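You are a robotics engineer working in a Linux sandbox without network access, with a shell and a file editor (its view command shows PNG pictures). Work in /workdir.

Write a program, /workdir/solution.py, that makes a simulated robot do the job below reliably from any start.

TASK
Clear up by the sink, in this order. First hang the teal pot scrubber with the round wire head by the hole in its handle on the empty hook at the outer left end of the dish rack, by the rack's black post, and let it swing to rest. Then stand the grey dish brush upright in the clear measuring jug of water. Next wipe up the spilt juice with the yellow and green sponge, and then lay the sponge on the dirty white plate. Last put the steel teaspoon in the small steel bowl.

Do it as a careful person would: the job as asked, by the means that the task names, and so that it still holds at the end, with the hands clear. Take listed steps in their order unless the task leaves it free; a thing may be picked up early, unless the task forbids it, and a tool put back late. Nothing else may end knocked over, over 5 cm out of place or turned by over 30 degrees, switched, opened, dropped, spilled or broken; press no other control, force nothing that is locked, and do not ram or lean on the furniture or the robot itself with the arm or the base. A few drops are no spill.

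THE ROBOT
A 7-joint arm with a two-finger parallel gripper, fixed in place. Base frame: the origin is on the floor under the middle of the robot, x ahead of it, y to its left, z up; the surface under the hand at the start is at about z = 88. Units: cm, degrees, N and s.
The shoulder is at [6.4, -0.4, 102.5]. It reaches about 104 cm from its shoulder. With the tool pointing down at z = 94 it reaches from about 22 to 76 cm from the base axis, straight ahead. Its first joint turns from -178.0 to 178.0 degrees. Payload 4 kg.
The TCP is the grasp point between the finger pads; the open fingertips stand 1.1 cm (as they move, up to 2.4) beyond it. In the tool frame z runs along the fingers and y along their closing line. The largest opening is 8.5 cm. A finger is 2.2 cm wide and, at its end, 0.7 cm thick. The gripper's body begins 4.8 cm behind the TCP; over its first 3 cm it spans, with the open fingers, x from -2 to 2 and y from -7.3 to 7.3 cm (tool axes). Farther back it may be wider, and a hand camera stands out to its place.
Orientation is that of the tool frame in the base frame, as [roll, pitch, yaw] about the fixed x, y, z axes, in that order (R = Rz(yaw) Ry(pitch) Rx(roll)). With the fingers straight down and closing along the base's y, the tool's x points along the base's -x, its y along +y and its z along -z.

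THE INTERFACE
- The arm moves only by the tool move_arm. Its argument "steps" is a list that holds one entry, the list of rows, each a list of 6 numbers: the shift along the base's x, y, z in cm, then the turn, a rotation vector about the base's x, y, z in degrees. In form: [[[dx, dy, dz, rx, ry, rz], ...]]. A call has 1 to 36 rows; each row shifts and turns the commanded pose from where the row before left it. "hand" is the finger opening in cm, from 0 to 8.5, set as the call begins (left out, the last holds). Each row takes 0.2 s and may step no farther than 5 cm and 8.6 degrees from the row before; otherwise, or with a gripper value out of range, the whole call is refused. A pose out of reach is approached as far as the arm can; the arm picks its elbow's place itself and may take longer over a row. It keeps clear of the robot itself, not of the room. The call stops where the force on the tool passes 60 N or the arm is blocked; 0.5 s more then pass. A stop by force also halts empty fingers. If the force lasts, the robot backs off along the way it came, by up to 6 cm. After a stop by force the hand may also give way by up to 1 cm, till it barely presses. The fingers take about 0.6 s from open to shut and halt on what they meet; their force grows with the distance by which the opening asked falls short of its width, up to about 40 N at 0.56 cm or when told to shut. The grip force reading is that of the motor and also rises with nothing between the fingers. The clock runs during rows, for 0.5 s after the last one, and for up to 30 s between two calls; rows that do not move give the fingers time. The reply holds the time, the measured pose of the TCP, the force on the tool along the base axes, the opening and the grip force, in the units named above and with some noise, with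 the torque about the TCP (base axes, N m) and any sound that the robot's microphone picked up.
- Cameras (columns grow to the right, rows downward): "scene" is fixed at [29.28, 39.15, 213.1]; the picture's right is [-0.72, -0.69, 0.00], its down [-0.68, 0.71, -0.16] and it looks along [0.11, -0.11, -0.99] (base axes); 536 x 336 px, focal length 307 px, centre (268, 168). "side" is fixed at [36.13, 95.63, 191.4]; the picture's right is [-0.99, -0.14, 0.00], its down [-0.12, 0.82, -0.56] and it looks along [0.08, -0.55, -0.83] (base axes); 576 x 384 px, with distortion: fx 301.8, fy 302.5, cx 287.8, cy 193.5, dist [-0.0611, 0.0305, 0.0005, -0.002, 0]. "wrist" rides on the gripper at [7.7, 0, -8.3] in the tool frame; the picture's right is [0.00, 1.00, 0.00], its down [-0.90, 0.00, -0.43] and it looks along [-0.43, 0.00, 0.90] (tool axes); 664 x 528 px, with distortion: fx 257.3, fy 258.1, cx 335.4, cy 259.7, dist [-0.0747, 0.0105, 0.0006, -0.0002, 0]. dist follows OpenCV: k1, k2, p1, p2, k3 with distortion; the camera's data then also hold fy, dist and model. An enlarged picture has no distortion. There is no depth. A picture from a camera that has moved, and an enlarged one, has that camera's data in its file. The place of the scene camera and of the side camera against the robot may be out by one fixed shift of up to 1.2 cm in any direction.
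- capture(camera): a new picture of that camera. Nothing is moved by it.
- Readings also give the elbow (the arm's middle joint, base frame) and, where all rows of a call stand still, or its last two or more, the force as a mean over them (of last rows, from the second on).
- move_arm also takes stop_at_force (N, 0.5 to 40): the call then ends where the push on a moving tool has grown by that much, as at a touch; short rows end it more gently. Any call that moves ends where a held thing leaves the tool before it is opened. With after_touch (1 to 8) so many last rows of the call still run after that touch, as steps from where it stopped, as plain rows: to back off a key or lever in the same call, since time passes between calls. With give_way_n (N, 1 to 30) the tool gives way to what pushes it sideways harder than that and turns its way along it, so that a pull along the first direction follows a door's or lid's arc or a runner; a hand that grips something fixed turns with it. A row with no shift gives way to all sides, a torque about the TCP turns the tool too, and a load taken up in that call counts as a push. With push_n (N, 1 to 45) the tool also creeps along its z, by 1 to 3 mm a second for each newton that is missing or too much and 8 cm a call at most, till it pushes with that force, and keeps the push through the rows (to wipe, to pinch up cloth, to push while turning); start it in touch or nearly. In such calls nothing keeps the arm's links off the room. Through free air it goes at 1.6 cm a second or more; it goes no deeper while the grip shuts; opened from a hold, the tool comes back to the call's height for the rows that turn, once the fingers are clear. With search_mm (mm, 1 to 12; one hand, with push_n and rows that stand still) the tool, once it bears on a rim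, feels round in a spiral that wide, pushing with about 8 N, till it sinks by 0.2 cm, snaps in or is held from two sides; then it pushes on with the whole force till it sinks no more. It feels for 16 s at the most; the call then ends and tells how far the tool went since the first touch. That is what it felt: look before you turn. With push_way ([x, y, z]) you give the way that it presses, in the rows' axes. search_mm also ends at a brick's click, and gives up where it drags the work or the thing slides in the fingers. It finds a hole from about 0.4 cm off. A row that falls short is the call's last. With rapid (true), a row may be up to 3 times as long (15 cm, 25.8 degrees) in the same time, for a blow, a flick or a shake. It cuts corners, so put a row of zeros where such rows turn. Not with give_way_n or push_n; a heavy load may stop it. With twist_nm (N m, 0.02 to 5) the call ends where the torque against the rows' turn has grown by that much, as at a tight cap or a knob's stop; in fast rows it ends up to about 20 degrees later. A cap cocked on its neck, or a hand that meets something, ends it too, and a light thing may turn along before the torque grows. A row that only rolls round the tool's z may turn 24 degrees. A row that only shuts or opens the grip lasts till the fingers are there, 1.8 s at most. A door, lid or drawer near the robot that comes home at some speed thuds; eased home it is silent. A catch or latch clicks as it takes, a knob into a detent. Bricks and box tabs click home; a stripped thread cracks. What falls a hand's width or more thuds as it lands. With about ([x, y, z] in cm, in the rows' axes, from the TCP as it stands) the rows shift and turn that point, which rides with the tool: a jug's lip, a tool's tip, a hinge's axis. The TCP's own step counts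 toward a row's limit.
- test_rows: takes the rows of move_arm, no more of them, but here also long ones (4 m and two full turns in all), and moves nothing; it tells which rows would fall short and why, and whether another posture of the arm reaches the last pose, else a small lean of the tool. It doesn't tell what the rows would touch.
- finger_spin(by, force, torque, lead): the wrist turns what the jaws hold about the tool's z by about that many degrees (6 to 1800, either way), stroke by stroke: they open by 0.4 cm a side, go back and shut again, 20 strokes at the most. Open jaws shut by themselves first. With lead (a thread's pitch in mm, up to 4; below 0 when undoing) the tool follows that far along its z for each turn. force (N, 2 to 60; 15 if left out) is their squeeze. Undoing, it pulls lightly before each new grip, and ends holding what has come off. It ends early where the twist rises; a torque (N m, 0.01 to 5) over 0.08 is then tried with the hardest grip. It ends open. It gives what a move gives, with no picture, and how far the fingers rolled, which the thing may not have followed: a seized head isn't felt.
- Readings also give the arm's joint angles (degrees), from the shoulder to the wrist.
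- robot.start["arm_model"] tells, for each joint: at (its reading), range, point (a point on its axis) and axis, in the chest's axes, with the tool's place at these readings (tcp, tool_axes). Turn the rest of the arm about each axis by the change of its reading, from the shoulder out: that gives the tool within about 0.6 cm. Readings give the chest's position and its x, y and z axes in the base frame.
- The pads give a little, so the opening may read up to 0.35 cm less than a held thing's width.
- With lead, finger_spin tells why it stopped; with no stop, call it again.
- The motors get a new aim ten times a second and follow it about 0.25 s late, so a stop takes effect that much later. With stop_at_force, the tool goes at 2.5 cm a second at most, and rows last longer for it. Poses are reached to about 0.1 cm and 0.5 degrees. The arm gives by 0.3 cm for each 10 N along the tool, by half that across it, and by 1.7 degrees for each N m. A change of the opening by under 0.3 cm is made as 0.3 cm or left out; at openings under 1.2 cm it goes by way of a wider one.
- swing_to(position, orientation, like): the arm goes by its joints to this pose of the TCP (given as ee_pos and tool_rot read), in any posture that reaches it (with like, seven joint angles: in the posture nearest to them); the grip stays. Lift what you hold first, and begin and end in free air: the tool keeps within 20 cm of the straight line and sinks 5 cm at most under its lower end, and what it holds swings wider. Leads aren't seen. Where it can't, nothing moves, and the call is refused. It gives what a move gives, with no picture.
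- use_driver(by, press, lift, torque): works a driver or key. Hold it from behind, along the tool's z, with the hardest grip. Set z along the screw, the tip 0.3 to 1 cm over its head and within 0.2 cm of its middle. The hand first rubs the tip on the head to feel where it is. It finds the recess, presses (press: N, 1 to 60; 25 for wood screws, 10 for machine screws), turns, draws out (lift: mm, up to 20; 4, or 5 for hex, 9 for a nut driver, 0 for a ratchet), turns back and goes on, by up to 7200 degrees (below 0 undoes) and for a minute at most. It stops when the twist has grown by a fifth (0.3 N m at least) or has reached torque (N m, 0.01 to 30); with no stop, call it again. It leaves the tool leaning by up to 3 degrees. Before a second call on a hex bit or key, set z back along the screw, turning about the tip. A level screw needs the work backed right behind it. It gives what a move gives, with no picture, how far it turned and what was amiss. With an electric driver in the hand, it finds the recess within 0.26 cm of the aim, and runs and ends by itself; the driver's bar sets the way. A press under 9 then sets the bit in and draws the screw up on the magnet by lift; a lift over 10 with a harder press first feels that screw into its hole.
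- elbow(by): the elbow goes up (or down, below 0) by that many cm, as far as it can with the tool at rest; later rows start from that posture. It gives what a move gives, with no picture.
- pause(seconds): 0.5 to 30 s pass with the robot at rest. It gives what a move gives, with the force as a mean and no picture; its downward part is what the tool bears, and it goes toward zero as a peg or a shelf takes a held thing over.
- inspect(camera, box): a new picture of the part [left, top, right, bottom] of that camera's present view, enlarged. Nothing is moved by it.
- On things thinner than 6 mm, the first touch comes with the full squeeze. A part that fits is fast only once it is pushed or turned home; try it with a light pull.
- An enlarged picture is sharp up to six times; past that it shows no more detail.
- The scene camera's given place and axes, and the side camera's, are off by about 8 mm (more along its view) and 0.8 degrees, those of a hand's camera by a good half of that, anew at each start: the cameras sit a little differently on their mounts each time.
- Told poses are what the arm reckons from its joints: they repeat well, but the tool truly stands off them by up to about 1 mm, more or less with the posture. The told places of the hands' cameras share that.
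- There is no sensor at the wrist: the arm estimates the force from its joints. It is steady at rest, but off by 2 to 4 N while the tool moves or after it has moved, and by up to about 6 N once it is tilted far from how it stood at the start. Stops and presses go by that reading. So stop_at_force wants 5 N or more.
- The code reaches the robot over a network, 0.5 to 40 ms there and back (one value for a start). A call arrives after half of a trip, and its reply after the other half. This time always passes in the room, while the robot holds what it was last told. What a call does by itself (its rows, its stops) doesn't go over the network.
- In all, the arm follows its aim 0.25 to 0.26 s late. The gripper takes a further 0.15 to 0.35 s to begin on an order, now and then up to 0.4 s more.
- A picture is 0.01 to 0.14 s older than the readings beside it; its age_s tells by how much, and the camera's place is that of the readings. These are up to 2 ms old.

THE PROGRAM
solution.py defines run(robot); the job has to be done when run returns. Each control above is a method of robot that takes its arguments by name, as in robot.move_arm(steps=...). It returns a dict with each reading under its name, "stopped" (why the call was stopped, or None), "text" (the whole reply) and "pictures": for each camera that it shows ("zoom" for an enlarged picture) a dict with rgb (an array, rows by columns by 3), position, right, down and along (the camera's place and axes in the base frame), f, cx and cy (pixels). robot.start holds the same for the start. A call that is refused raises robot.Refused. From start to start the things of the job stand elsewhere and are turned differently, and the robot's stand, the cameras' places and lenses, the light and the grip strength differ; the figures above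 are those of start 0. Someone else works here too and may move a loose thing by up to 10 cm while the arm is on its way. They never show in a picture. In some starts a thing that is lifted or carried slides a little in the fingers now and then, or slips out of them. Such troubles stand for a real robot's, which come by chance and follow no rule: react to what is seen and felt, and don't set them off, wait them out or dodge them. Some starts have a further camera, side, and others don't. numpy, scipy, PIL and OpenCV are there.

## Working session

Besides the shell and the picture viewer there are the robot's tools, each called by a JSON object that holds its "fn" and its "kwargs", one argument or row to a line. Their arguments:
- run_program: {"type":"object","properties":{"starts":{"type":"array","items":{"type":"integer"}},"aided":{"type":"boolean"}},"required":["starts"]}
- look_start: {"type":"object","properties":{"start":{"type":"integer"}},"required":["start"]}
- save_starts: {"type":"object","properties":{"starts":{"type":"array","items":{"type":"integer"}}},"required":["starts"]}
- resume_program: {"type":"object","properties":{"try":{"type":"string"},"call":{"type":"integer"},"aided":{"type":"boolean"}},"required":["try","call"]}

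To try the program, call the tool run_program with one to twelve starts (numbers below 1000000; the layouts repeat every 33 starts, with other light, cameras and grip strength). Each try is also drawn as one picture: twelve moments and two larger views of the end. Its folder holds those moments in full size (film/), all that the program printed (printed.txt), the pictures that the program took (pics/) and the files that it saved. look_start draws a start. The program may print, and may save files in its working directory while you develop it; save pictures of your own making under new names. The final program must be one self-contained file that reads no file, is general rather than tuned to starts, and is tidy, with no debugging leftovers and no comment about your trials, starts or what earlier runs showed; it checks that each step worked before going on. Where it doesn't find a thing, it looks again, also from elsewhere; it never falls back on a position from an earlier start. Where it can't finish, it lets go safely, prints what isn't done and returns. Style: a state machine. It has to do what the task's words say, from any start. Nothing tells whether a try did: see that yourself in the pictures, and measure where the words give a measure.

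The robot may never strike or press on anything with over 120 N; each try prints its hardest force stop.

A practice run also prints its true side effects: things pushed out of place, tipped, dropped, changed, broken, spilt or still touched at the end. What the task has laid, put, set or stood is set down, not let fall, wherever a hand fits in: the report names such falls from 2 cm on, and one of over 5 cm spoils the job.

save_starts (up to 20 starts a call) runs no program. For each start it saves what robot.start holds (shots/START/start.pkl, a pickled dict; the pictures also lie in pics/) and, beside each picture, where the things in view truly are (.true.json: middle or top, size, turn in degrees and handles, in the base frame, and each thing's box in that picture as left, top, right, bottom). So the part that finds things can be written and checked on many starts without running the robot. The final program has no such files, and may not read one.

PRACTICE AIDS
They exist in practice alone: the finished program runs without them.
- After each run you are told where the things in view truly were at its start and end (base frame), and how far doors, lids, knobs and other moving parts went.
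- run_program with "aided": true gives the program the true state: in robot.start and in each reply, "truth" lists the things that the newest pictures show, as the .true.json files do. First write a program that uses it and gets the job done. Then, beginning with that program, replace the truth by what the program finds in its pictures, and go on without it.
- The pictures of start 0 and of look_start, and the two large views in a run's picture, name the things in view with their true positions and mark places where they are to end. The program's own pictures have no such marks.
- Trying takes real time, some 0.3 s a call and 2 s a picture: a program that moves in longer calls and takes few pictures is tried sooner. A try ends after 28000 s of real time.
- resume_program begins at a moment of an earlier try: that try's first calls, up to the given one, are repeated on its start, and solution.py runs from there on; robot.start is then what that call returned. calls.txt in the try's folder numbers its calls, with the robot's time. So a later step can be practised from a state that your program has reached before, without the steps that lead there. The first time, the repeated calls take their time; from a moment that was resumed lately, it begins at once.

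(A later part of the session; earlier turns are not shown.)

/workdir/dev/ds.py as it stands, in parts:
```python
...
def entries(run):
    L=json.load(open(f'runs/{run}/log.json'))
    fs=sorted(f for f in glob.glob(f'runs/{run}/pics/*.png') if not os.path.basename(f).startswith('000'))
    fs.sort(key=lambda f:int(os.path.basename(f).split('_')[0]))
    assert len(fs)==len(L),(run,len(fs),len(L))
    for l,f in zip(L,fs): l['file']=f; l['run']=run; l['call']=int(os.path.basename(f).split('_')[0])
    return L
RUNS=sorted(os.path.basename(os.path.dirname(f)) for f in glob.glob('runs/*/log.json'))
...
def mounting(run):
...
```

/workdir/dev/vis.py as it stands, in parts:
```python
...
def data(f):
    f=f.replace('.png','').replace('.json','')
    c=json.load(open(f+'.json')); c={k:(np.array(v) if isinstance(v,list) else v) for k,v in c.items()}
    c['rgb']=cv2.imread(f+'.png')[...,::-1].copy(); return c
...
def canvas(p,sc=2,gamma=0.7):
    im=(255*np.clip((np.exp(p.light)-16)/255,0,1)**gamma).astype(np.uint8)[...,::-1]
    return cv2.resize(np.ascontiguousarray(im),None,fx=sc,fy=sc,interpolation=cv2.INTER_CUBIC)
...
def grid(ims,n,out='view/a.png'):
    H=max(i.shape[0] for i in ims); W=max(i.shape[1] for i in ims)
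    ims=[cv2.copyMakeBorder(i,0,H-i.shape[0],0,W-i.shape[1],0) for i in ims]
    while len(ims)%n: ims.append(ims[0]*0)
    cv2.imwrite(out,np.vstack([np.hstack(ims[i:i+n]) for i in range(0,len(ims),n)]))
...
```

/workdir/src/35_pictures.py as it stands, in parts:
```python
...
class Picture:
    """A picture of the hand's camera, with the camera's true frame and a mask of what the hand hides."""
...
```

```bash
cd /workdir && cat src/50_job.py
```

```text
# ---------------------------------------------------------------- the job

class State(Enum):
    SURVEY = auto()
    FIND_HOOK = auto()
    PICK = auto()
    SHIFT = auto()
    HANG = auto()
    STAND = auto()
    WIPE = auto()
    LAY = auto()
    PUT = auto()
    CHECK = auto()
    RECOVER = auto()
    GIVE_UP = auto()
    PARK = auto()
    DONE = auto()


@dataclass(frozen=True)
class Step:
    words: str
    utensil: Utensil
    state: State
    vessel: Vessel = None


STEPS = (Step("hang the pot scrubber on the hook", SCRUBBER, State.HANG),
         Step("stand the dish brush in the jug", BRUSH, State.STAND, JUG),
         Step("wipe up the juice", SPONGE, State.WIPE),
         Step("lay the sponge on the plate", SPONGE, State.LAY, PLATE),
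         Step("put the teaspoon in the bowl", SPOON, State.PUT, BOWL))
TRIES_PER_STEP = 8


class Job:
    """The state machine: each state is the method of its name, and returns the state that follows."""

    def __init__(self, robot):
        self.arm = Arm(robot)
        self.planner = self.arm.planner
        self.sight = Sight(robot, self.arm)
        self.left, self.troubles = list(STEPS), 0
        self.places = {}
        self.rack = self.hook = self.spill = self.home = None

    @property
    def step(self):
        return self.left[0]

    def run(self):
        state = State.SURVEY
        while state is not State.DONE:
            try:
                state = getattr(self, state.name.lower())()
            except (Trouble, self.arm.robot.Refused) as trouble:
                print(f"{state.name.lower()}: {trouble}")
                self.troubles += 1
                if state in (State.GIVE_UP, State.PARK):
                    state = State.DONE
                else:
                    state = State.RECOVER if self.troubles < TRIES_PER_STEP else State.GIVE_UP
        for step in self.left:
            print(f"not done: {step.words}")

    # ------------------------------------------------------------ finding things

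    def settle(self, thing, frame):
        """Notes where a thing is, or with None that this is not known."""
        self.places[thing] = frame
        self.planner.obstacles.pop(thing.name, None)
        if frame is not None:
            self.planner.obstacles[thing.name] = thing.obstacle(frame)

    def overlook(self, bearing):
        """A picture straight down from over the counter, at this bearing from where the scene camera aims."""
        base = shift(*self.arm.kinematics.points[0][:2]) @ turn(Z, self.sight.aim + bearing)
        frames = [[base @ shift(reach, 0, COUNTER + height) @ turn(Y, -25) @ DOWN]
                  for reach, height in lattice((38, 32), (38, 44))]
        self.arm.travel(self.choose(frames, np.arange(4) / 4, self.arm.load)[1])
        return self.sight.picture()

    def look_at(self, point, distances=(32, 38, 45), avoid=()):
        """A picture of a point from a free place nearby, well away from the camera places to avoid."""
        frames, costs = views(point, distances, self.arm.held is not None)
        for place in avoid:
            costs = costs + 3 * (np.linalg.norm((frames[:, 0] @ CAMERA)[:, :3, 3] - place, axis=1) < 12)
        self.arm.travel(self.choose(frames, costs, self.arm.load)[1])
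        return self.sight.picture()

    def find(self, thing, from_here=True):
        """Looks for a thing from here, then from two places by its last one, then all over the counter."""
        near, frame, tried = self.places.get(thing), None, []
        if near is not None:
            if from_here:
                frame = self.sight.locate(thing, [self.sight.picture()], near)
            while frame is None and len(tried) < 2:
                picture = self.look_at(near[:3, 3] + 3 * Z, avoid=tried)
                tried.append(picture.place)
                frame = self.sight.locate(thing, [picture], near)
        for bearing in (0, -30, 25, -55, 50):
            if frame is None:
                frame = self.sight.locate(thing, [self.overlook(bearing)])
        if frame is None:
            raise Trouble(f"the {thing.name} is nowhere to be seen")
        self.settle(thing, frame)
        return frame

    def confirm(self, thing):
        """A last look from where the hand is: has the thing been moved since it was found?"""
        if self.sight.gone(thing, self.places[thing]):
            raise Trouble(f"the {thing.name} is no longer where it was")

    def survey(self):
        """Finds the rack, the things and the clutter from over the counter."""
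        self.arm.fingers(WIDE_OPEN)
        pictures = [self.overlook(bearing) for bearing in (22, -8, -38)]
        self.home = self.arm.posture
        self.rack = self.sight.rack(pictures)
        for bearing in (-65, 50, -95, 80):
            if self.rack is None:
                pictures.append(self.overlook(bearing))
                self.rack = self.sight.rack(pictures)
        if self.rack is None:
            raise Trouble("the dish rack is nowhere to be seen")
        self.planner.obstacles.update(furniture(self.rack))
        for thing in (SCRUBBER, BRUSH, SPONGE, SPOON, JUG, PLATE, BOWL):
            self.settle(thing, self.sight.locate(thing, pictures))
        self.planner.obstacles["clutter"] = self.sight.clutter(pictures, self.rack, self.places)
        self.spill = self.sight.spill(pictures)
        for vessel in (JUG, PLATE, BOWL):
            if self.places[vessel] is None:
                self.find(vessel)
        return State.FIND_HOOK

    def find_hook(self):
        """Measures the hook from three places, with the hand turned as it will be for hanging."""
        guess = self.rack @ HOOK_ON_RACK
        ready = on_hook(guess, -5, 1.5, 20) @ SCRUBBER.grasps()[0][0]
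        pictures = []
        self.arm.fingers(1.5)
        for side in (9, 5, 1):
            offsets = lattice((0, -2, -4), (side, side - 1.5), (0, -1.5, 1.5))
            offsets[:, 1] += 1.5 * (self.troubles % 2)
            frames = [[shift(*(guess[:3, :3] @ offset)) @ ready] for offset in offsets]
            index, posture = self.choose(frames, np.linalg.norm(offsets - offsets[0], axis=1) / 6)
            self.arm.go(frames[index][0]) if pictures else self.arm.travel(posture)
            pictures.append(self.sight.enlarged(carry(guess, (1.2, 0, 0.8)), 5.0))
        self.hook = self.sight.hook(pictures, guess)
        if self.hook is None:
            raise Trouble("the empty hook is not to be seen")
        self.planner.obstacles["hook"] = Balls(np.insert(carry(self.hook, along(HOOK_WIRE, 1)), 3, 0.3, axis=1))
        return self.step.state if self.arm.held else State.PICK

    # ------------------------------------------------------------ planning

    def choose(self, ways, costs, load=(), touching=(), opening=None):
        """The index and the first posture of the best of the tool's ways."""
        opening = self.arm.opening if opening is None else opening
        postures, more = self.planner.rate(ways, self.arm.posture, opening, load, touching)
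        index = int(np.argmin(costs + more))
        if not np.isfinite(costs[index] + more[index]):
            raise Trouble("no clear way within reach")
        return index, postures[index]

    def goals(self, state):
        """The frames through which a held thing may be led in this state, their costs, and what it may touch."""
        if state is State.HANG:
            return *hanging_ways(self.hook), ("hook",)
        if state is State.STAND:
            return *standing_ways(self.places[JUG], self.places[BOWL]), ("counter", JUG.name)
        if state is State.WIPE:
            return *wiping_ways(self.spill), ("counter",)
        if state is State.LAY:
            return *laying_ways([self.places[PLATE][:3, 3]], 0.6), ("counter", PLATE.name)
        return *putting_ways(self.places[BOWL]), ("counter", BOWL.name)

    def rate_goals(self, utensil, in_hand, near, frames, costs, touching):
        """The tool's ways for these frames of a held thing, ending with the hand's retreat, and their rating."""
        ways = frames @ inverse(in_hand)
        ways = np.concatenate([ways, backed(ways[:, -1:], 7)], axis=1)
        postures, more = self.planner.rate(ways, near, utensil.width, utensil.balls_in(in_hand), touching)
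        return postures, costs + more

    def rate_grasps(self, utensil, frames):
        ways = np.stack([backed(frames, 10), frames, backed(frames, 6, 4)], axis=1)
        return ways, *self.planner.rate(ways, self.arm.posture, utensil.opening, touching=("counter", PLATE.name))

    def plan_grasp(self, utensil, place):
        """A grasp that also serves for what follows, its first posture and the next state."""
        uses = [self.goals(step.state) for step in self.left if step.utensil is utensil]
        for any_hold in (False, True):
            grasps, costs = utensil.grasps(any_hold)
            _, postures, more = self.rate_grasps(utensil, place @ grasps)
            costs, best, least = costs + more, None, np.inf
            for index in np.argsort(costs)[:16]:
                if costs[index] < least - 0.3:
                    total = costs[index] + sum(
                        self.rate_goals(utensil, inverse(grasps[index]), postures[index], *use)[1].min()
                        for use in ([] if any_hold else uses))
                    if total < least:
                        best, least = index, total
            if best is not None:
                return grasps[best], postures[best], State.SHIFT if any_hold else self.step.state
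        raise Trouble(f"the {utensil.name} cannot be gripped where it lies")

    # ------------------------------------------------------------ handling

    def pick(self):
        """Goes over the step's utensil, makes sure that it still lies there, grips it and lifts it."""
        utensil, arm = self.step.utensil, self.arm
        if self.places.get(utensil) is None:
            self.find(utensil)
        if self.step.state is State.WIPE and self.spill is None:
            self.spill = self.find_spill()
        for _ in range(4):
            place = self.places[utensil]
            self.planner.obstacles.pop(utensil.name, None)
            grasp, posture, following = self.plan_grasp(utensil, place)
            self.settle(utensil, place)
            arm.travel(posture)
            arm.fingers(WIDE_OPEN)
            seen = self.find(utensil)
            if max(apart(arm.tool, backed(seen @ grasp, 10))) < 6 and apart(place, seen)[0] < 2:
                break
        else:
            raise Trouble(f"the {utensil.name} does not stay in one place")
        way = self.rate_grasps(utensil, (seen @ grasp)[None])[0][0]
        del self.planner.obstacles[utensil.name]
        arm.go(backed(way[1], 7), backed(way[1], 2.5), hand=utensil.opening)
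        if arm.glide(way[1], step=0.3, stop_at_force=7):
            arm.go(backed(arm.tool, 0.15))
        self.confirm(utensil)
        arm.fingers(utensil.squeeze)
        arm.pause(0.5)
        if not utensil.fits(arm.opening) or apart(arm.tool, way[1])[0] > 1.5:
            raise Trouble(f"the fingers missed the {utensil.name}")
        arm.held, arm.in_hand = utensil, inverse(arm.tool) @ seen
        arm.in_hand[1, 3] -= carry(arm.in_hand, utensil.middle(grasp[0, 3]))[1]
        arm.go(shift(z=1.5) @ arm.tool, way[2], step=1.5)
        return following

    def approach(self):
        """Looks for the goal, carries the held thing there, checks the hold and returns the frames to go on by."""
        arm = self.arm
        if self.step.vessel:
            self.find(self.step.vessel, from_here=False)
        for _ in range(4):
            frames, costs, touching = self.goals(self.step.state)
            postures, costs = self.rate_goals(arm.held, arm.in_hand, arm.posture, frames, costs, touching)
            index = int(np.argmin(costs))
            if not np.isfinite(costs[index]):
                return None
            arm.travel(postures[index])
            arm.in_hand = self.sight.hold(arm.held, arm.in_hand)
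            distance, angle = apart(arm.tool, frames[index, 0] @ inverse(arm.in_hand))
            if distance < 2.5 and angle < 8:
                return frames[index]
        raise Trouble(f"the {arm.held.name} keeps sliding in the fingers")

    def lower(self, frame, beyond=0.3):
        """Sets the held thing down gently at this frame; tells whether something took its weight."""
        tool = frame @ inverse(self.arm.in_hand)
        if tool[2, 3] + 1.0 < self.arm.tool[2, 3] and self.arm.glide(shift(z=1.0) @ tool, step=0.5, stop_at_force=8):
            return True
        return self.arm.glide(shift(z=-beyond) @ tool, step=0.15, stop_at_force=5)

    def release(self, rest):
        """Opens the fingers and draws the hand back from a thing that is expected to rest at this frame."""
        arm, utensil = self.arm, self.arm.held
        arm.held = None
        arm.fingers(min(utensil.width + 1.2, WIDE_OPEN))
        arm.fingers(utensil.opening)
        self.settle(utensil, rest)
        arm.go(backed(arm.tool, 7), step=1.2)

    def shift(self):
        """Lays the held thing on a free part of the counter, where it can be gripped afresh."""
        arm, utensil = self.arm, self.arm.held
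        spots = carry(self.rack, lattice(range(-38, -9, 5), range(0, 66, 6), (0,)))
        frames, costs = laying_ways(spots, pitch=30)
        frames = frames[self.sight.bare(carry(frames[:, 1], utensil.balls[:, :3] * (1, 1, 0)))]
        costs = np.linalg.norm(frames[:, 1, :3, 3] - arm.tool[:3, 3], axis=1) / 60
        postures, costs = self.rate_goals(utensil, arm.in_hand, arm.posture, frames, costs, ("counter",))
        costs += self.rate_grasps(utensil, frames[:, 1] @ utensil.grasps()[0][0])[2]
        if not np.isfinite(costs).any():
            raise Trouble(f"there is no free place for the {utensil.name}")
        index = int(np.argmin(costs))
        arm.travel(postures[index])
        self.lower(frames[index, 1])
        self.release(frames[index, 1])
        return State.PICK

    def hang(self):
        way, arm = self.approach(), self.arm
        if way is None:
            return State.SHIFT
        arm.go(way[0] @ inverse(arm.in_hand), step=1.0)
        arm.in_hand = self.sight.hold(SCRUBBER, arm.in_hand)
        tools = way @ inverse(arm.in_hand)
        arm.go(between(tools[0], tools[1], 0.6), step=0.6)
        threaded = not arm.glide(*tools[1:-1], step=0.25, stop_at_force=12) and self.lower(way[-1], 0.6)
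        if not threaded:
            passed = int(np.argmin(np.linalg.norm(tools[:, :3, 3] - arm.tool[:3, 3], axis=1)))
            arm.glide(*tools[min(passed, len(tools) - 2)::-1], step=0.4)
            raise Trouble("the hole missed the hook")
        arm.go(shift(z=0.1) @ arm.tool)
        self.release(on_hook(self.hook, 1.3, -1.25, 0))
        return State.CHECK

    def stand(self):
        way, arm = self.approach(), self.arm
        if way is None:
            return State.SHIFT
        arm.go(way[1] @ inverse(arm.in_hand))
        arm.in_hand = self.sight.hold(BRUSH, arm.in_hand)
        arm.go(way[1] @ inverse(arm.in_hand))
        if (arm.glide(way[2] @ inverse(arm.in_hand), step=0.5, stop_at_force=8)
                or self.sight.gone(JUG, self.places[JUG])):
            arm.go(way[1] @ inverse(arm.in_hand))
            raise Trouble("the brush did not go into the jug")
        arm.go(shift(z=1.2) @ way[3] @ inverse(arm.in_hand), step=1.5)
        self.lower(way[3])
        self.release(way[3])
        return State.CHECK

    def find_spill(self):
        for bearing in (0, 25, -30):
            spill = self.sight.spill([self.overlook(bearing)])
            if spill is not None:
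                return spill
        raise Trouble("the spilt juice is nowhere to be seen")

    def wipe(self):
        way, arm = self.approach(), self.arm
        if way is None:
            return State.SHIFT
        self.lower(way[1], 0.45)
        pressed = shift(z=arm.tool[2, 3] - (way[1] @ inverse(arm.in_hand))[2, 3])
        a, b, c, d = pressed @ way[2:] @ inverse(arm.in_hand)
        arm.go(a, b, a, b, c, d, c, d, a, b, c, d, step=1.5)
        arm.go(way[0] @ inverse(arm.in_hand))
        return State.CHECK

    def lay(self):
        return self.set_down()

    def put(self):
        return self.set_down()

    def set_down(self):
        way = self.approach()
        if way is None:
            return State.SHIFT
        self.arm.go(way[0] @ inverse(self.arm.in_hand), shift(z=4) @ way[-1] @ inverse(self.arm.in_hand), step=1.5)
        self.lower(way[-1])
        self.confirm(self.step.vessel)
        self.release(way[-1])
        return State.CHECK

    # ------------------------------------------------------------ checking, and what follows trouble

    def check(self):
        """Goes on to the next step if the pictures show this one done, and otherwise back to it."""
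        step = self.step
        if not {State.HANG: self.hangs, State.WIPE: self.is_wiped}.get(step.state, self.is_in_vessel)():
            raise Trouble(f"still to do: {step.words}")
        self.left.pop(0)
        self.troubles = 0
        if not self.left:
            return State.PARK
        return self.step.state if self.arm.held else State.PICK

    def hangs(self):
        """Whether the scrubber is seen on the hook and at rest."""
        ready = on_hook(self.hook, -7, 1.5, 12) @ SCRUBBER.grasps()[0][0]
        if apart(self.arm.tool, ready)[0] > 5:
            self.arm.travel(self.choose([[backed(ready, d)] for d in (0, 3, 6)], np.arange(3) / 3)[1])
        seen = []
        for _ in range(20):
            self.arm.pause(0.7)
            seen.append(self.sight.hanging(self.hook))
            if seen[-1] is None:
                return False
            if len(seen) > 2 and all(apart(frame, seen[-1])[1] < 1.5 for frame in seen[-3:]):
                break
        self.settle(SCRUBBER, seen[-1])
        return True

    def is_wiped(self):
        """Whether the counter is clean where the juice was; otherwise what is left is the spill."""
        picture = self.look_at(self.spill.mean(axis=0), (28, 34, 40))
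        rest = self.sight.traces(picture, self.spill)
        if rest is not None:
            self.spill = rest
        return rest is None

    def is_in_vessel(self):
        """Whether the step's utensil is seen in its vessel, from one of two places."""
        utensil, vessel, tried = self.step.utensil, self.step.vessel, []
        for _ in range(2):
            picture = self.look_at(self.places[vessel][:3, 3] + Z * vessel.height, avoid=tried)
            tried.append(picture.place)
            place = self.sight.locate(vessel, [picture], self.places[vessel])
            self.settle(vessel, self.places[vessel] if place is None else place)
            frame = self.sight.resting(utensil, vessel, self.places[vessel], picture)
            if frame is not None:
                self.settle(utensil, frame)
                return True
        return False

    def back_off(self):
        """Moves the hand a little way into freer air."""
        arm = self.arm
        frames = np.array([backed(arm.tool, back, rise) for back, rise in lattice((0, 3, 6), (0, 3, 6))])
        postures, able = arm.kinematics.track(frames, np.tile(arm.posture, (len(frames), 1)))
        gaps = np.minimum(self.planner.clearance(postures, arm.opening, arm.load), 4)
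        index = int(np.argmax(np.where(able, gaps, -np.inf)))
        if index:
            arm.glide(frames[index], step=1.0)

    def recover(self):
        """Frees the hand and takes up the work where it stands."""
        arm, utensil = self.arm, self.step.utensil
        if not arm.held and arm.opening < utensil.opening - 0.5:
            arm.fingers(utensil.opening)
        self.back_off()
        if self.rack is None or any(self.places.get(vessel) is None for vessel in (JUG, PLATE, BOWL)):
            return State.SURVEY
        if self.hook is None:
            return State.FIND_HOOK
        if arm.held:
            return self.step.state if self.troubles % 3 else State.SHIFT
        arm.pause(1.0)
        if arm.lost_at is not None:
            self.places[utensil], arm.lost_at = arm.lost_at, None
        try:
            self.find(utensil, from_here=False)
        except Trouble:
            return State.CHECK
        return State.PICK

    def give_up(self):
        """Lays down whatever is held, so that nothing falls."""
        self.back_off()
        if self.arm.held:
            self.shift()
        return State.PARK

    def park(self):
        if self.home is not None:
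            self.arm.travel(self.home)
        return State.DONE


def run(robot):
    Job(robot).run()
```

```bash
cd /workdir && cat dev/truth_sight.py dev/ds.py dev/vis.py dev/mk_aided.sh
```

```text
import json
class Pic:
    def __init__(s, p): s.p = p; s.place = np.array(p['position'])
class Sight:
    NAMES = {'pot scrubber': 'pot scrubber', 'dish brush': 'dish brush', 'sponge': 'sponge', 'teaspoon': 'teaspoon', 'measuring jug': 'measuring jug', 'plate': 'lunch plate', 'steel bowl': 'steel bowl'}
    def __init__(s, robot, arm):
        s.robot, s.arm, s.T, s.log = robot, arm, {}, []
        s.truth(robot.start)
        sc = robot.start['pictures']['scene']; aim = sc['position'] + sc['along'] * (COUNTER - sc['position'][2]) / sc['along'][2]
        s.aim = heading(aim - arm.kinematics.shoulder); s.n = 0; s.tag = ''
    def truth(s, r):
        s.now = {t['name']: t for t in r.get('truth', [])}; s.T.update(s.now)
    def keep(s, p, kind):
        import sys
        f = sys._getframe(2); st = []
        while f: st.append(f.f_code.co_name); f = f.f_back
        s.log.append(dict(kind=kind, stack=st[:5], step=getattr(s, 'job').step.words if s.job.left else '', position=np.array(p['position']).tolist(), f=p['f'], truth=s.now, known=dict(s.T), tool=s.arm.tool.tolist(), opening=s.arm.opening, held=s.arm.held and s.arm.held.name, in_hand=s.arm.in_hand.tolist(), clock=s.arm.reading['clock'], places={k.name: None if v is None else v.tolist() for k, v in s.job.places.items()}))
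        json.dump(s.log, open('log.json', 'w'))
    def picture(s):
        r = s.robot.capture(camera='wrist'); s.truth(r); p = r['pictures']['wrist']; s.keep(p, 'wrist'); return Pic(p)
    def enlarged(s, point, half):
        cam = s.arm.tool @ CAMERA; d = carry(inverse(cam), point); x, y = d[:2] / d[2]; r2 = x * x + y * y; g = 1 - 0.0747 * r2 + 0.0105 * r2 * r2
        u, v, h = 335.4 + 257.3 * x * g, 259.7 + 258.1 * y * g, max(44, 257 * half / d[2])
        u, v = np.clip(u, 1.26 * h, 664 - 1.26 * h), np.clip(v, h, 528 - h)
        r = s.robot.inspect(camera='wrist', box=[int(u - 1.257 * h), int(v - h), int(u + 1.257 * h), int(v + h)]); s.truth(r); p = r['pictures']['zoom']; s.keep(p, 'zoom'); return Pic(p)
    def fr(s, t, d=0, yaw=0): return shift(*t['centre'][:2], COUNTER) @ turn(Z, t['yaw'] + yaw) @ shift(d)
    def rack(s, pictures):
        if 'can opener hook' in s.T:
            h = s.T['can opener hook']; return shift(*h['top'][:2], COUNTER) @ turn(Z, h['yaw'] + 90) @ shift(-16, -0.8)
        return s.fr(s.T['steel bowl'], 0, 90) @ shift(-11.5, 12.2)
    def locate(s, thing, pictures, near=None):
        t = s.T.get(s.NAMES[thing.name])
        if t is None: return None
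        if thing is SPONGE:
            cs = np.array(t['corners'])[:, :2]; L = max([cs[1] - cs[0], cs[2] - cs[1]], key=np.linalg.norm); a = heading(L)
            if near is not None and abs(wrap(a - heading(near[:3, 0]))) > 90: a += 180
            return shift(*t['centre'][:2], COUNTER) @ turn(Z, a)
        if thing is SCRUBBER: return s.fr(t, -10.65, 90)
        return s.fr(t, -1.4 if thing is JUG else 0)
    def clutter(s, pictures, rack, places):
        return Several([Block(rack @ shift(-5.5, 22.4), (0, 0), 4.3, COUNTER, 104.5), box(rack, (-1.5, 6), (10, 24), (COUNTER, 103.5)), box(rack, (8.5, 25), (13, 26), (COUNTER, 108.5)), box(rack, (19, 30), (5, 46), (COUNTER, 124)),
                        Block(rack @ shift(9.5, 33.3), (0, 0), 6, COUNTER, 97.5), Block(rack @ shift(7.5, 50.3), (0, 0), 6, COUNTER, 101.5), Block(rack @ shift(7.2, 61.8), (0, 0), 5, COUNTER, 97.5)])
    def spill(s, pictures): return carry(s.rack(None) @ shift(-27, 30.8), circle(4.2))
    def hook(s, pictures, guess): return s.rack(None) @ HOOK_ON_RACK
    def hold(s, utensil, in_hand):
        if utensil is SCRUBBER: s.enlarged(carry(s.arm.tool @ in_hand, (0.6, 0, 0.4)), 2.4)
        s.picture()
        t = s.now.get(utensil.name)
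        if t:
            c = carry(s.arm.tool @ in_hand, {SCRUBBER: (10.65, 0, 1.4), BRUSH: (0, 0, 2), SPONGE: (0, 0, 1.6), SPOON: (0, 0, 0.7)}[utensil])
            d = (np.array(t['centre']) - c) @ s.arm.tool[:3, :3]
            if np.abs(d).max() > 0.35: print('  slid', utensil.name, d.round(1))
        return in_hand
    def gone(s, thing, frame):
        s.picture(); now = s.locate(thing, [], frame)
        return thing.name.split()[-1] in ' '.join(s.now) and apart(now, frame)[0] > 1.5
    def bare(s, points):
        p = carry(inverse(s.rack(None)), points); st = carry(inverse(s.rack(None) @ shift(-27, 30.8)), points)
        return np.all((p[..., 0] > -43) & (p[..., 1] > -8) & (np.hypot(st[..., 0], st[..., 1]) > 7), axis=1)
    def hanging(s, hook):
        s.picture(); t = s.now.get('pot scrubber')
        return on_hook(hook, 1.3, -1.25, 0) if t and t['centre'][2] > 104 else None
    def traces(s, picture, spill): return None
    def resting(s, utensil, vessel, place, picture):
        t = s.T[utensil.name]
        if np.linalg.norm(np.array(t['centre'][:2]) - place[:2, 3]) > vessel.radius: return None
        print('  rests', utensil.name, t['centre'], t.get('tilt'))
        return s.job.places[utensil]
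from vis import *
def entries(run):
    L=json.load(open(f'runs/{run}/log.json'))
    fs=sorted(f for f in glob.glob(f'runs/{run}/pics/*.png') if not os.path.basename(f).startswith('000'))
    fs.sort(key=lambda f:int(os.path.basename(f).split('_')[0]))
    assert len(fs)==len(L),(run,len(fs),len(L))
    for l,f in zip(L,fs): l['file']=f; l['run']=run; l['call']=int(os.path.basename(f).split('_')[0])
    return L
RUNS=sorted(os.path.basename(os.path.dirname(f)) for f in glob.glob('runs/*/log.json'))
PADS_=mirrored(np.vstack([line([(1.06,4.88,.84),(1.06,4.33,.84)],0.15),line([(.66,4.28,1.09),(-.78,4.28,1.09)],0.25),line([(-1.08,4.28,.8),(-1.08,4.28,-2.63)],0.3),
        line([(1.06,4.98,.7),(1.06,4.98,-2.63),(1.06,4.45,-2.63),(1.06,4.45,.7)],0.25)]))
_M={}
def mounting(run):
    if os.path.exists('dev/mount.pkl') and not _M: _M.update(pickle.load(open('dev/mount.pkl','rb')))
    s=int(run.split('start')[1]) if isinstance(run,str) else run
    if s not in _M:
        p=Picture(data(f'runs/{run}/pics/000_wrist') if isinstance(run,str) else shot(s),CAMERA)
        sc=lambda rows: p.trace(p.frame@shifts(rows)@inverse(CAMERA),PADS_)[0].mean(1)
        L=lattice(np.arange(-1.2,1.21,.1),np.arange(-1.2,1.21,.1),np.arange(-1.8,1.81,.15))
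        _M[s]=CAMERA@shift(*-climb(sc,L[np.argmax(sc(L))],(.05,.05,.1))[0]); pickle.dump(_M,open('dev/mount.pkl','wb'))
    return _M[s]
NAMES={'pot scrubber':'pot scrubber','dish brush':'dish brush','sponge':'sponge','teaspoon':'teaspoon','measuring jug':'measuring jug','plate':'lunch plate','steel bowl':'steel bowl'}
def true_frame(T,name):
    fr=lambda t,d=0,yaw=0: shift(*t['centre'][:2],COUNTER)@turn(Z,t['yaw']+yaw)@shift(d)
    if name=='rack':
        if 'can opener hook' in T:
            h=T['can opener hook']; return shift(*h['top'][:2],COUNTER)@turn(Z,h['yaw']+90)@shift(-16,-0.8)
        return fr(T['steel bowl'],0,90)@shift(-11.5,12.2) if 'steel bowl' in T else None
    t=T.get(NAMES[name])
    if t is None: return None
    if name=='sponge':
        cs=np.array(t['corners'])[:,:2]; L=max([cs[1]-cs[0],cs[2]-cs[1]],key=np.linalg.norm); return shift(*t['centre'][:2],COUNTER)@turn(Z,heading(L))
    if name=='pot scrubber': return fr(t,-10.65,90)
    return fr(t,-1.4 if name=='measuring jug' else 0)
def rectify(p,F,xs,ys,z,res,gamma=0.8,step=1,vertical=False):
    x=np.arange(*xs,res); y=np.arange(ys[1],ys[0],-res); XX,YY=np.meshgrid(x,y)
    zz=np.interp(XX,*z) if isinstance(z,tuple) else XX*0+z
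    P=np.dstack([XX,zz,YY]) if vertical else np.dstack([XX,YY,zz])
    im=p.sample(canvas(p,1,gamma),p.project(carry(F,P)))
    for a in range(int(xs[0]),int(xs[1])+1):
        u=int((a-xs[0])/res)
        if a%step==0:
            cv2.putText(im,str(a),(u-5,10),0,.35,(0,0,255))
            for b in range(int(ys[0]),int(ys[1])+1):
                if b%step==0: v=int((ys[1]-b)/res); cv2.circle(im,(u,v),1,(0,0,255),-1); cv2.putText(im,str(b),(0,v+3),0,.35,(0,0,255))
    return im
import sys,glob,json,pickle,os
sys.path.insert(0,'/workdir/dev')
os.chdir('/workdir')
_src=''.join(open(f).read() for f in sorted(glob.glob('src/*.py')))
exec(compile(_src,'all','exec'),globals())
def data(f):
    f=f.replace('.png','').replace('.json','')
    c=json.load(open(f+'.json')); c={k:(np.array(v) if isinstance(v,list) else v) for k,v in c.items()}
    c['rgb']=cv2.imread(f+'.png')[...,::-1].copy(); return c
def shot(s): return data(glob.glob(f'shots/{s}/pics/*wrist.png')[0])
def canvas(p,sc=2,gamma=0.7):
    im=(255*np.clip((np.exp(p.light)-16)/255,0,1)**gamma).astype(np.uint8)[...,::-1]
    return cv2.resize(np.ascontiguousarray(im),None,fx=sc,fy=sc,interpolation=cv2.INTER_CUBIC)
def draw(im,p,frame,outline,sc=2,col=(0,0,255)):
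    P=carry(frame,outline[:,:3])
    if outline.shape[1]>3:
        D=outline[:,3:6]@frame[:3,:3].T; P=P+outline[:,6:]*unit(np.cross(D,P-p.place))
    for u,v in p.project(P): cv2.circle(im,(int(round(((u+.5)*sc-.5)*16)),int(round(((v+.5)*sc-.5)*16))),16,col,-1,cv2.LINE_AA,4)
def grid(ims,n,out='view/a.png'):
    H=max(i.shape[0] for i in ims); W=max(i.shape[1] for i in ims)
    ims=[cv2.copyMakeBorder(i,0,H-i.shape[0],0,W-i.shape[1],0) for i in ims]
    while len(ims)%n: ims.append(ims[0]*0)
    cv2.imwrite(out,np.vstack([np.hstack(ims[i:i+n]) for i in range(0,len(ims),n)]))
def label(im,t,y=16): cv2.putText(im,str(t),(4,y),0,0.55,(0,0,0),3); cv2.putText(im,str(t),(4,y),0,0.55,(0,255,255),1); return im
def shifts(rows):
    F=np.tile(np.eye(4),(len(rows),1,1)); F[:,:3,3]=rows[:,:3]; return F
cd /workdir; cat src/10_geometry.py src/20_arm.py src/30_things.py dev/truth_sight.py src/50_job.py dev/truth_run.py > solution.py; python -c "import solution"
```

```bash
cd /workdir/dev && cat > t1.py <<'E'
from ds import *
print(RUNS)
L=entries('018_start2')
for l in L: print(l['call'],l['kind'],l['stack'][:3],l['step'][:14],l['held'],round(l['opening'],1),np.round(l['position']), list(l['truth']).__len__())
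ims=[]
for run in ('018_start2','018_start19'):
  for l in entries(run)[:3]:
    p=Picture(data(l['file']),mounting(run)); ims.append(canvas(p,1,1))
grid(ims,3)
E
python t1.py
```

```text
['017_start0', '017_start4', '017_start6', '018_start11', '018_start15', '018_start18', '018_start19', '018_start2', '018_start20', '018_start24', '018_start26', '018_start29', '018_start31', '018_start7', '018_start9']
7 wrist ['overlook', 'survey', 'g'] hang the pot s None 8.5 [ 37.  28. 137.] 8
10 wrist ['overlook', 'survey', 'g'] hang the pot s None 8.5 [ 46.   9. 137.] 12
12 wrist ['overlook', 'survey', 'g'] hang the pot s None 8.5 [ 46. -13. 137.] 11
18 zoom ['find_hook', 'g', 'run'] hang the pot s None 1.5 [ 74.  17. 121.] 16
21 zoom ['find_hook', 'g', 'run'] hang the pot s None 1.5 [ 74.  13. 121.] 16
23 zoom ['find_hook', 'g', 'run'] hang the pot s None 1.5 [ 70.   9. 119.] 16
32 wrist ['find', 'pick', 'g'] hang the pot s None 8.5 [ 41.   9. 109.] 15
36 wrist ['gone', 'confirm', 'pick'] hang the pot s None 4.5 [41.  9. 99.] 15
47 zoom ['hold', 'approach', 'hang'] hang the pot s pot scrubber 2.4 [ 77.   9. 120.] 16
48 wrist ['hold', 'approach', 'hang'] hang the pot s pot scrubber 2.4 [ 77.   9. 120.] 16
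50 zoom ['hold', 'hang', 'g'] hang the pot s pot scrubber 2.4 [ 76.   9. 120.] 16
51 wrist ['hold', 'hang', 'g'] hang the pot s pot scrubber 2.4 [ 76.   9. 120.] 16
62 wrist ['hanging', 'hangs', 'check'] hang the pot s None 4.5 [ 74.  10. 118.] 16
64 wrist ['hanging', 'hangs', 'check'] hang the pot s None 4.5 [ 74.  10. 118.] 16
66 wrist ['hanging', 'hangs', 'check'] hang the pot s None 4.5 [ 74.  10. 118.] 16
73 wrist ['find', 'pick', 'g'] stand the dish None 8.5 [ 50.  47. 109.] 15
76 wrist ['gone', 'confirm', 'pick'] stand the dish None 4.5 [ 57.  47. 102.] 14
85 wrist ['look_at', 'find', 'approach'] stand the dish dish brush 2.5 [ 56.  13. 129.] 15
90 wrist ['hold', 'approach', 'stand'] stand the dish dish brush 2.5 [ 53.  10. 133.] 15
92 wrist ['hold', 'stand', 'g'] stand the dish dish brush 2.4 [ 48.   4. 130.] 15
97 wrist ['gone', 'stand', 'g'] stand the dish dish brush 2.4 [ 48.   4. 114.] 15
106 wrist ['look_at', 'is_in_vessel', 'check'] stand the dish None 4.5 [ 48.   5. 133.] 15
111 wrist ['find', 'pick', 'g'] wipe up the ju None 8.5 [ 59.  39. 110.] 15
114 wrist ['gone', 'confirm', 'pick'] wipe up the ju None 8.0 [ 64.  40. 102.] 15
120 wrist ['hold', 'approach', 'wipe'] wipe up the ju sponge 4.5 [ 48.  38. 112.] 15
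130 wrist ['look_at', 'is_wiped', 'check'] wipe up the ju sponge 4.5 [ 48.  38. 116.] 15
132 wrist ['look_at', 'find', 'approach'] lay the sponge sponge 4.5 [ 51.  56. 121.] 16
135 wrist ['hold', 'approach', 'set_down'] lay the sponge sponge 4.5 [ 59.  63. 112.] 14
140 wrist ['gone', 'confirm', 'set_down'] lay the sponge sponge 4.6 [ 59.  63. 103.] 14
145 wrist ['look_at', 'is_in_vessel', 'check'] lay the sponge None 8.0 [ 51.  55. 120.] 14
150 wrist ['find', 'pick', 'g'] put the teaspo None 8.5 [ 32.  26. 109.] 11
153 wrist ['gone', 'confirm', 'pick'] put the teaspo None 2.9 [32. 26. 99.] 12
162 wrist ['look_at', 'find', 'recover'] put the teaspo None 2.8 [ 32.  30. 123.] 10
166 wrist ['find', 'pick', 'g'] put the teaspo None 8.5 [ 32.  27. 109.] 11
169 wrist ['gone', 'confirm', 'pick'] put the teaspo None 2.9 [32. 27. 99.] 12
177 wrist ['look_at', 'find', 'approach'] put the teaspo teaspoon 0.3 [ 72.  10. 116.] 16
183 wrist ['hold', 'approach', 'set_down'] put the teaspo teaspoon 0.3 [ 79.  -9. 104.] 16
187 wrist ['gone', 'confirm', 'set_down'] put the teaspo teaspoon 0.3 [79. -9. 96.] 16
195 wrist ['look_at', 'is_in_vessel', 'check'] put the teaspo None 2.8 [ 66.  -5. 118.] 16
```

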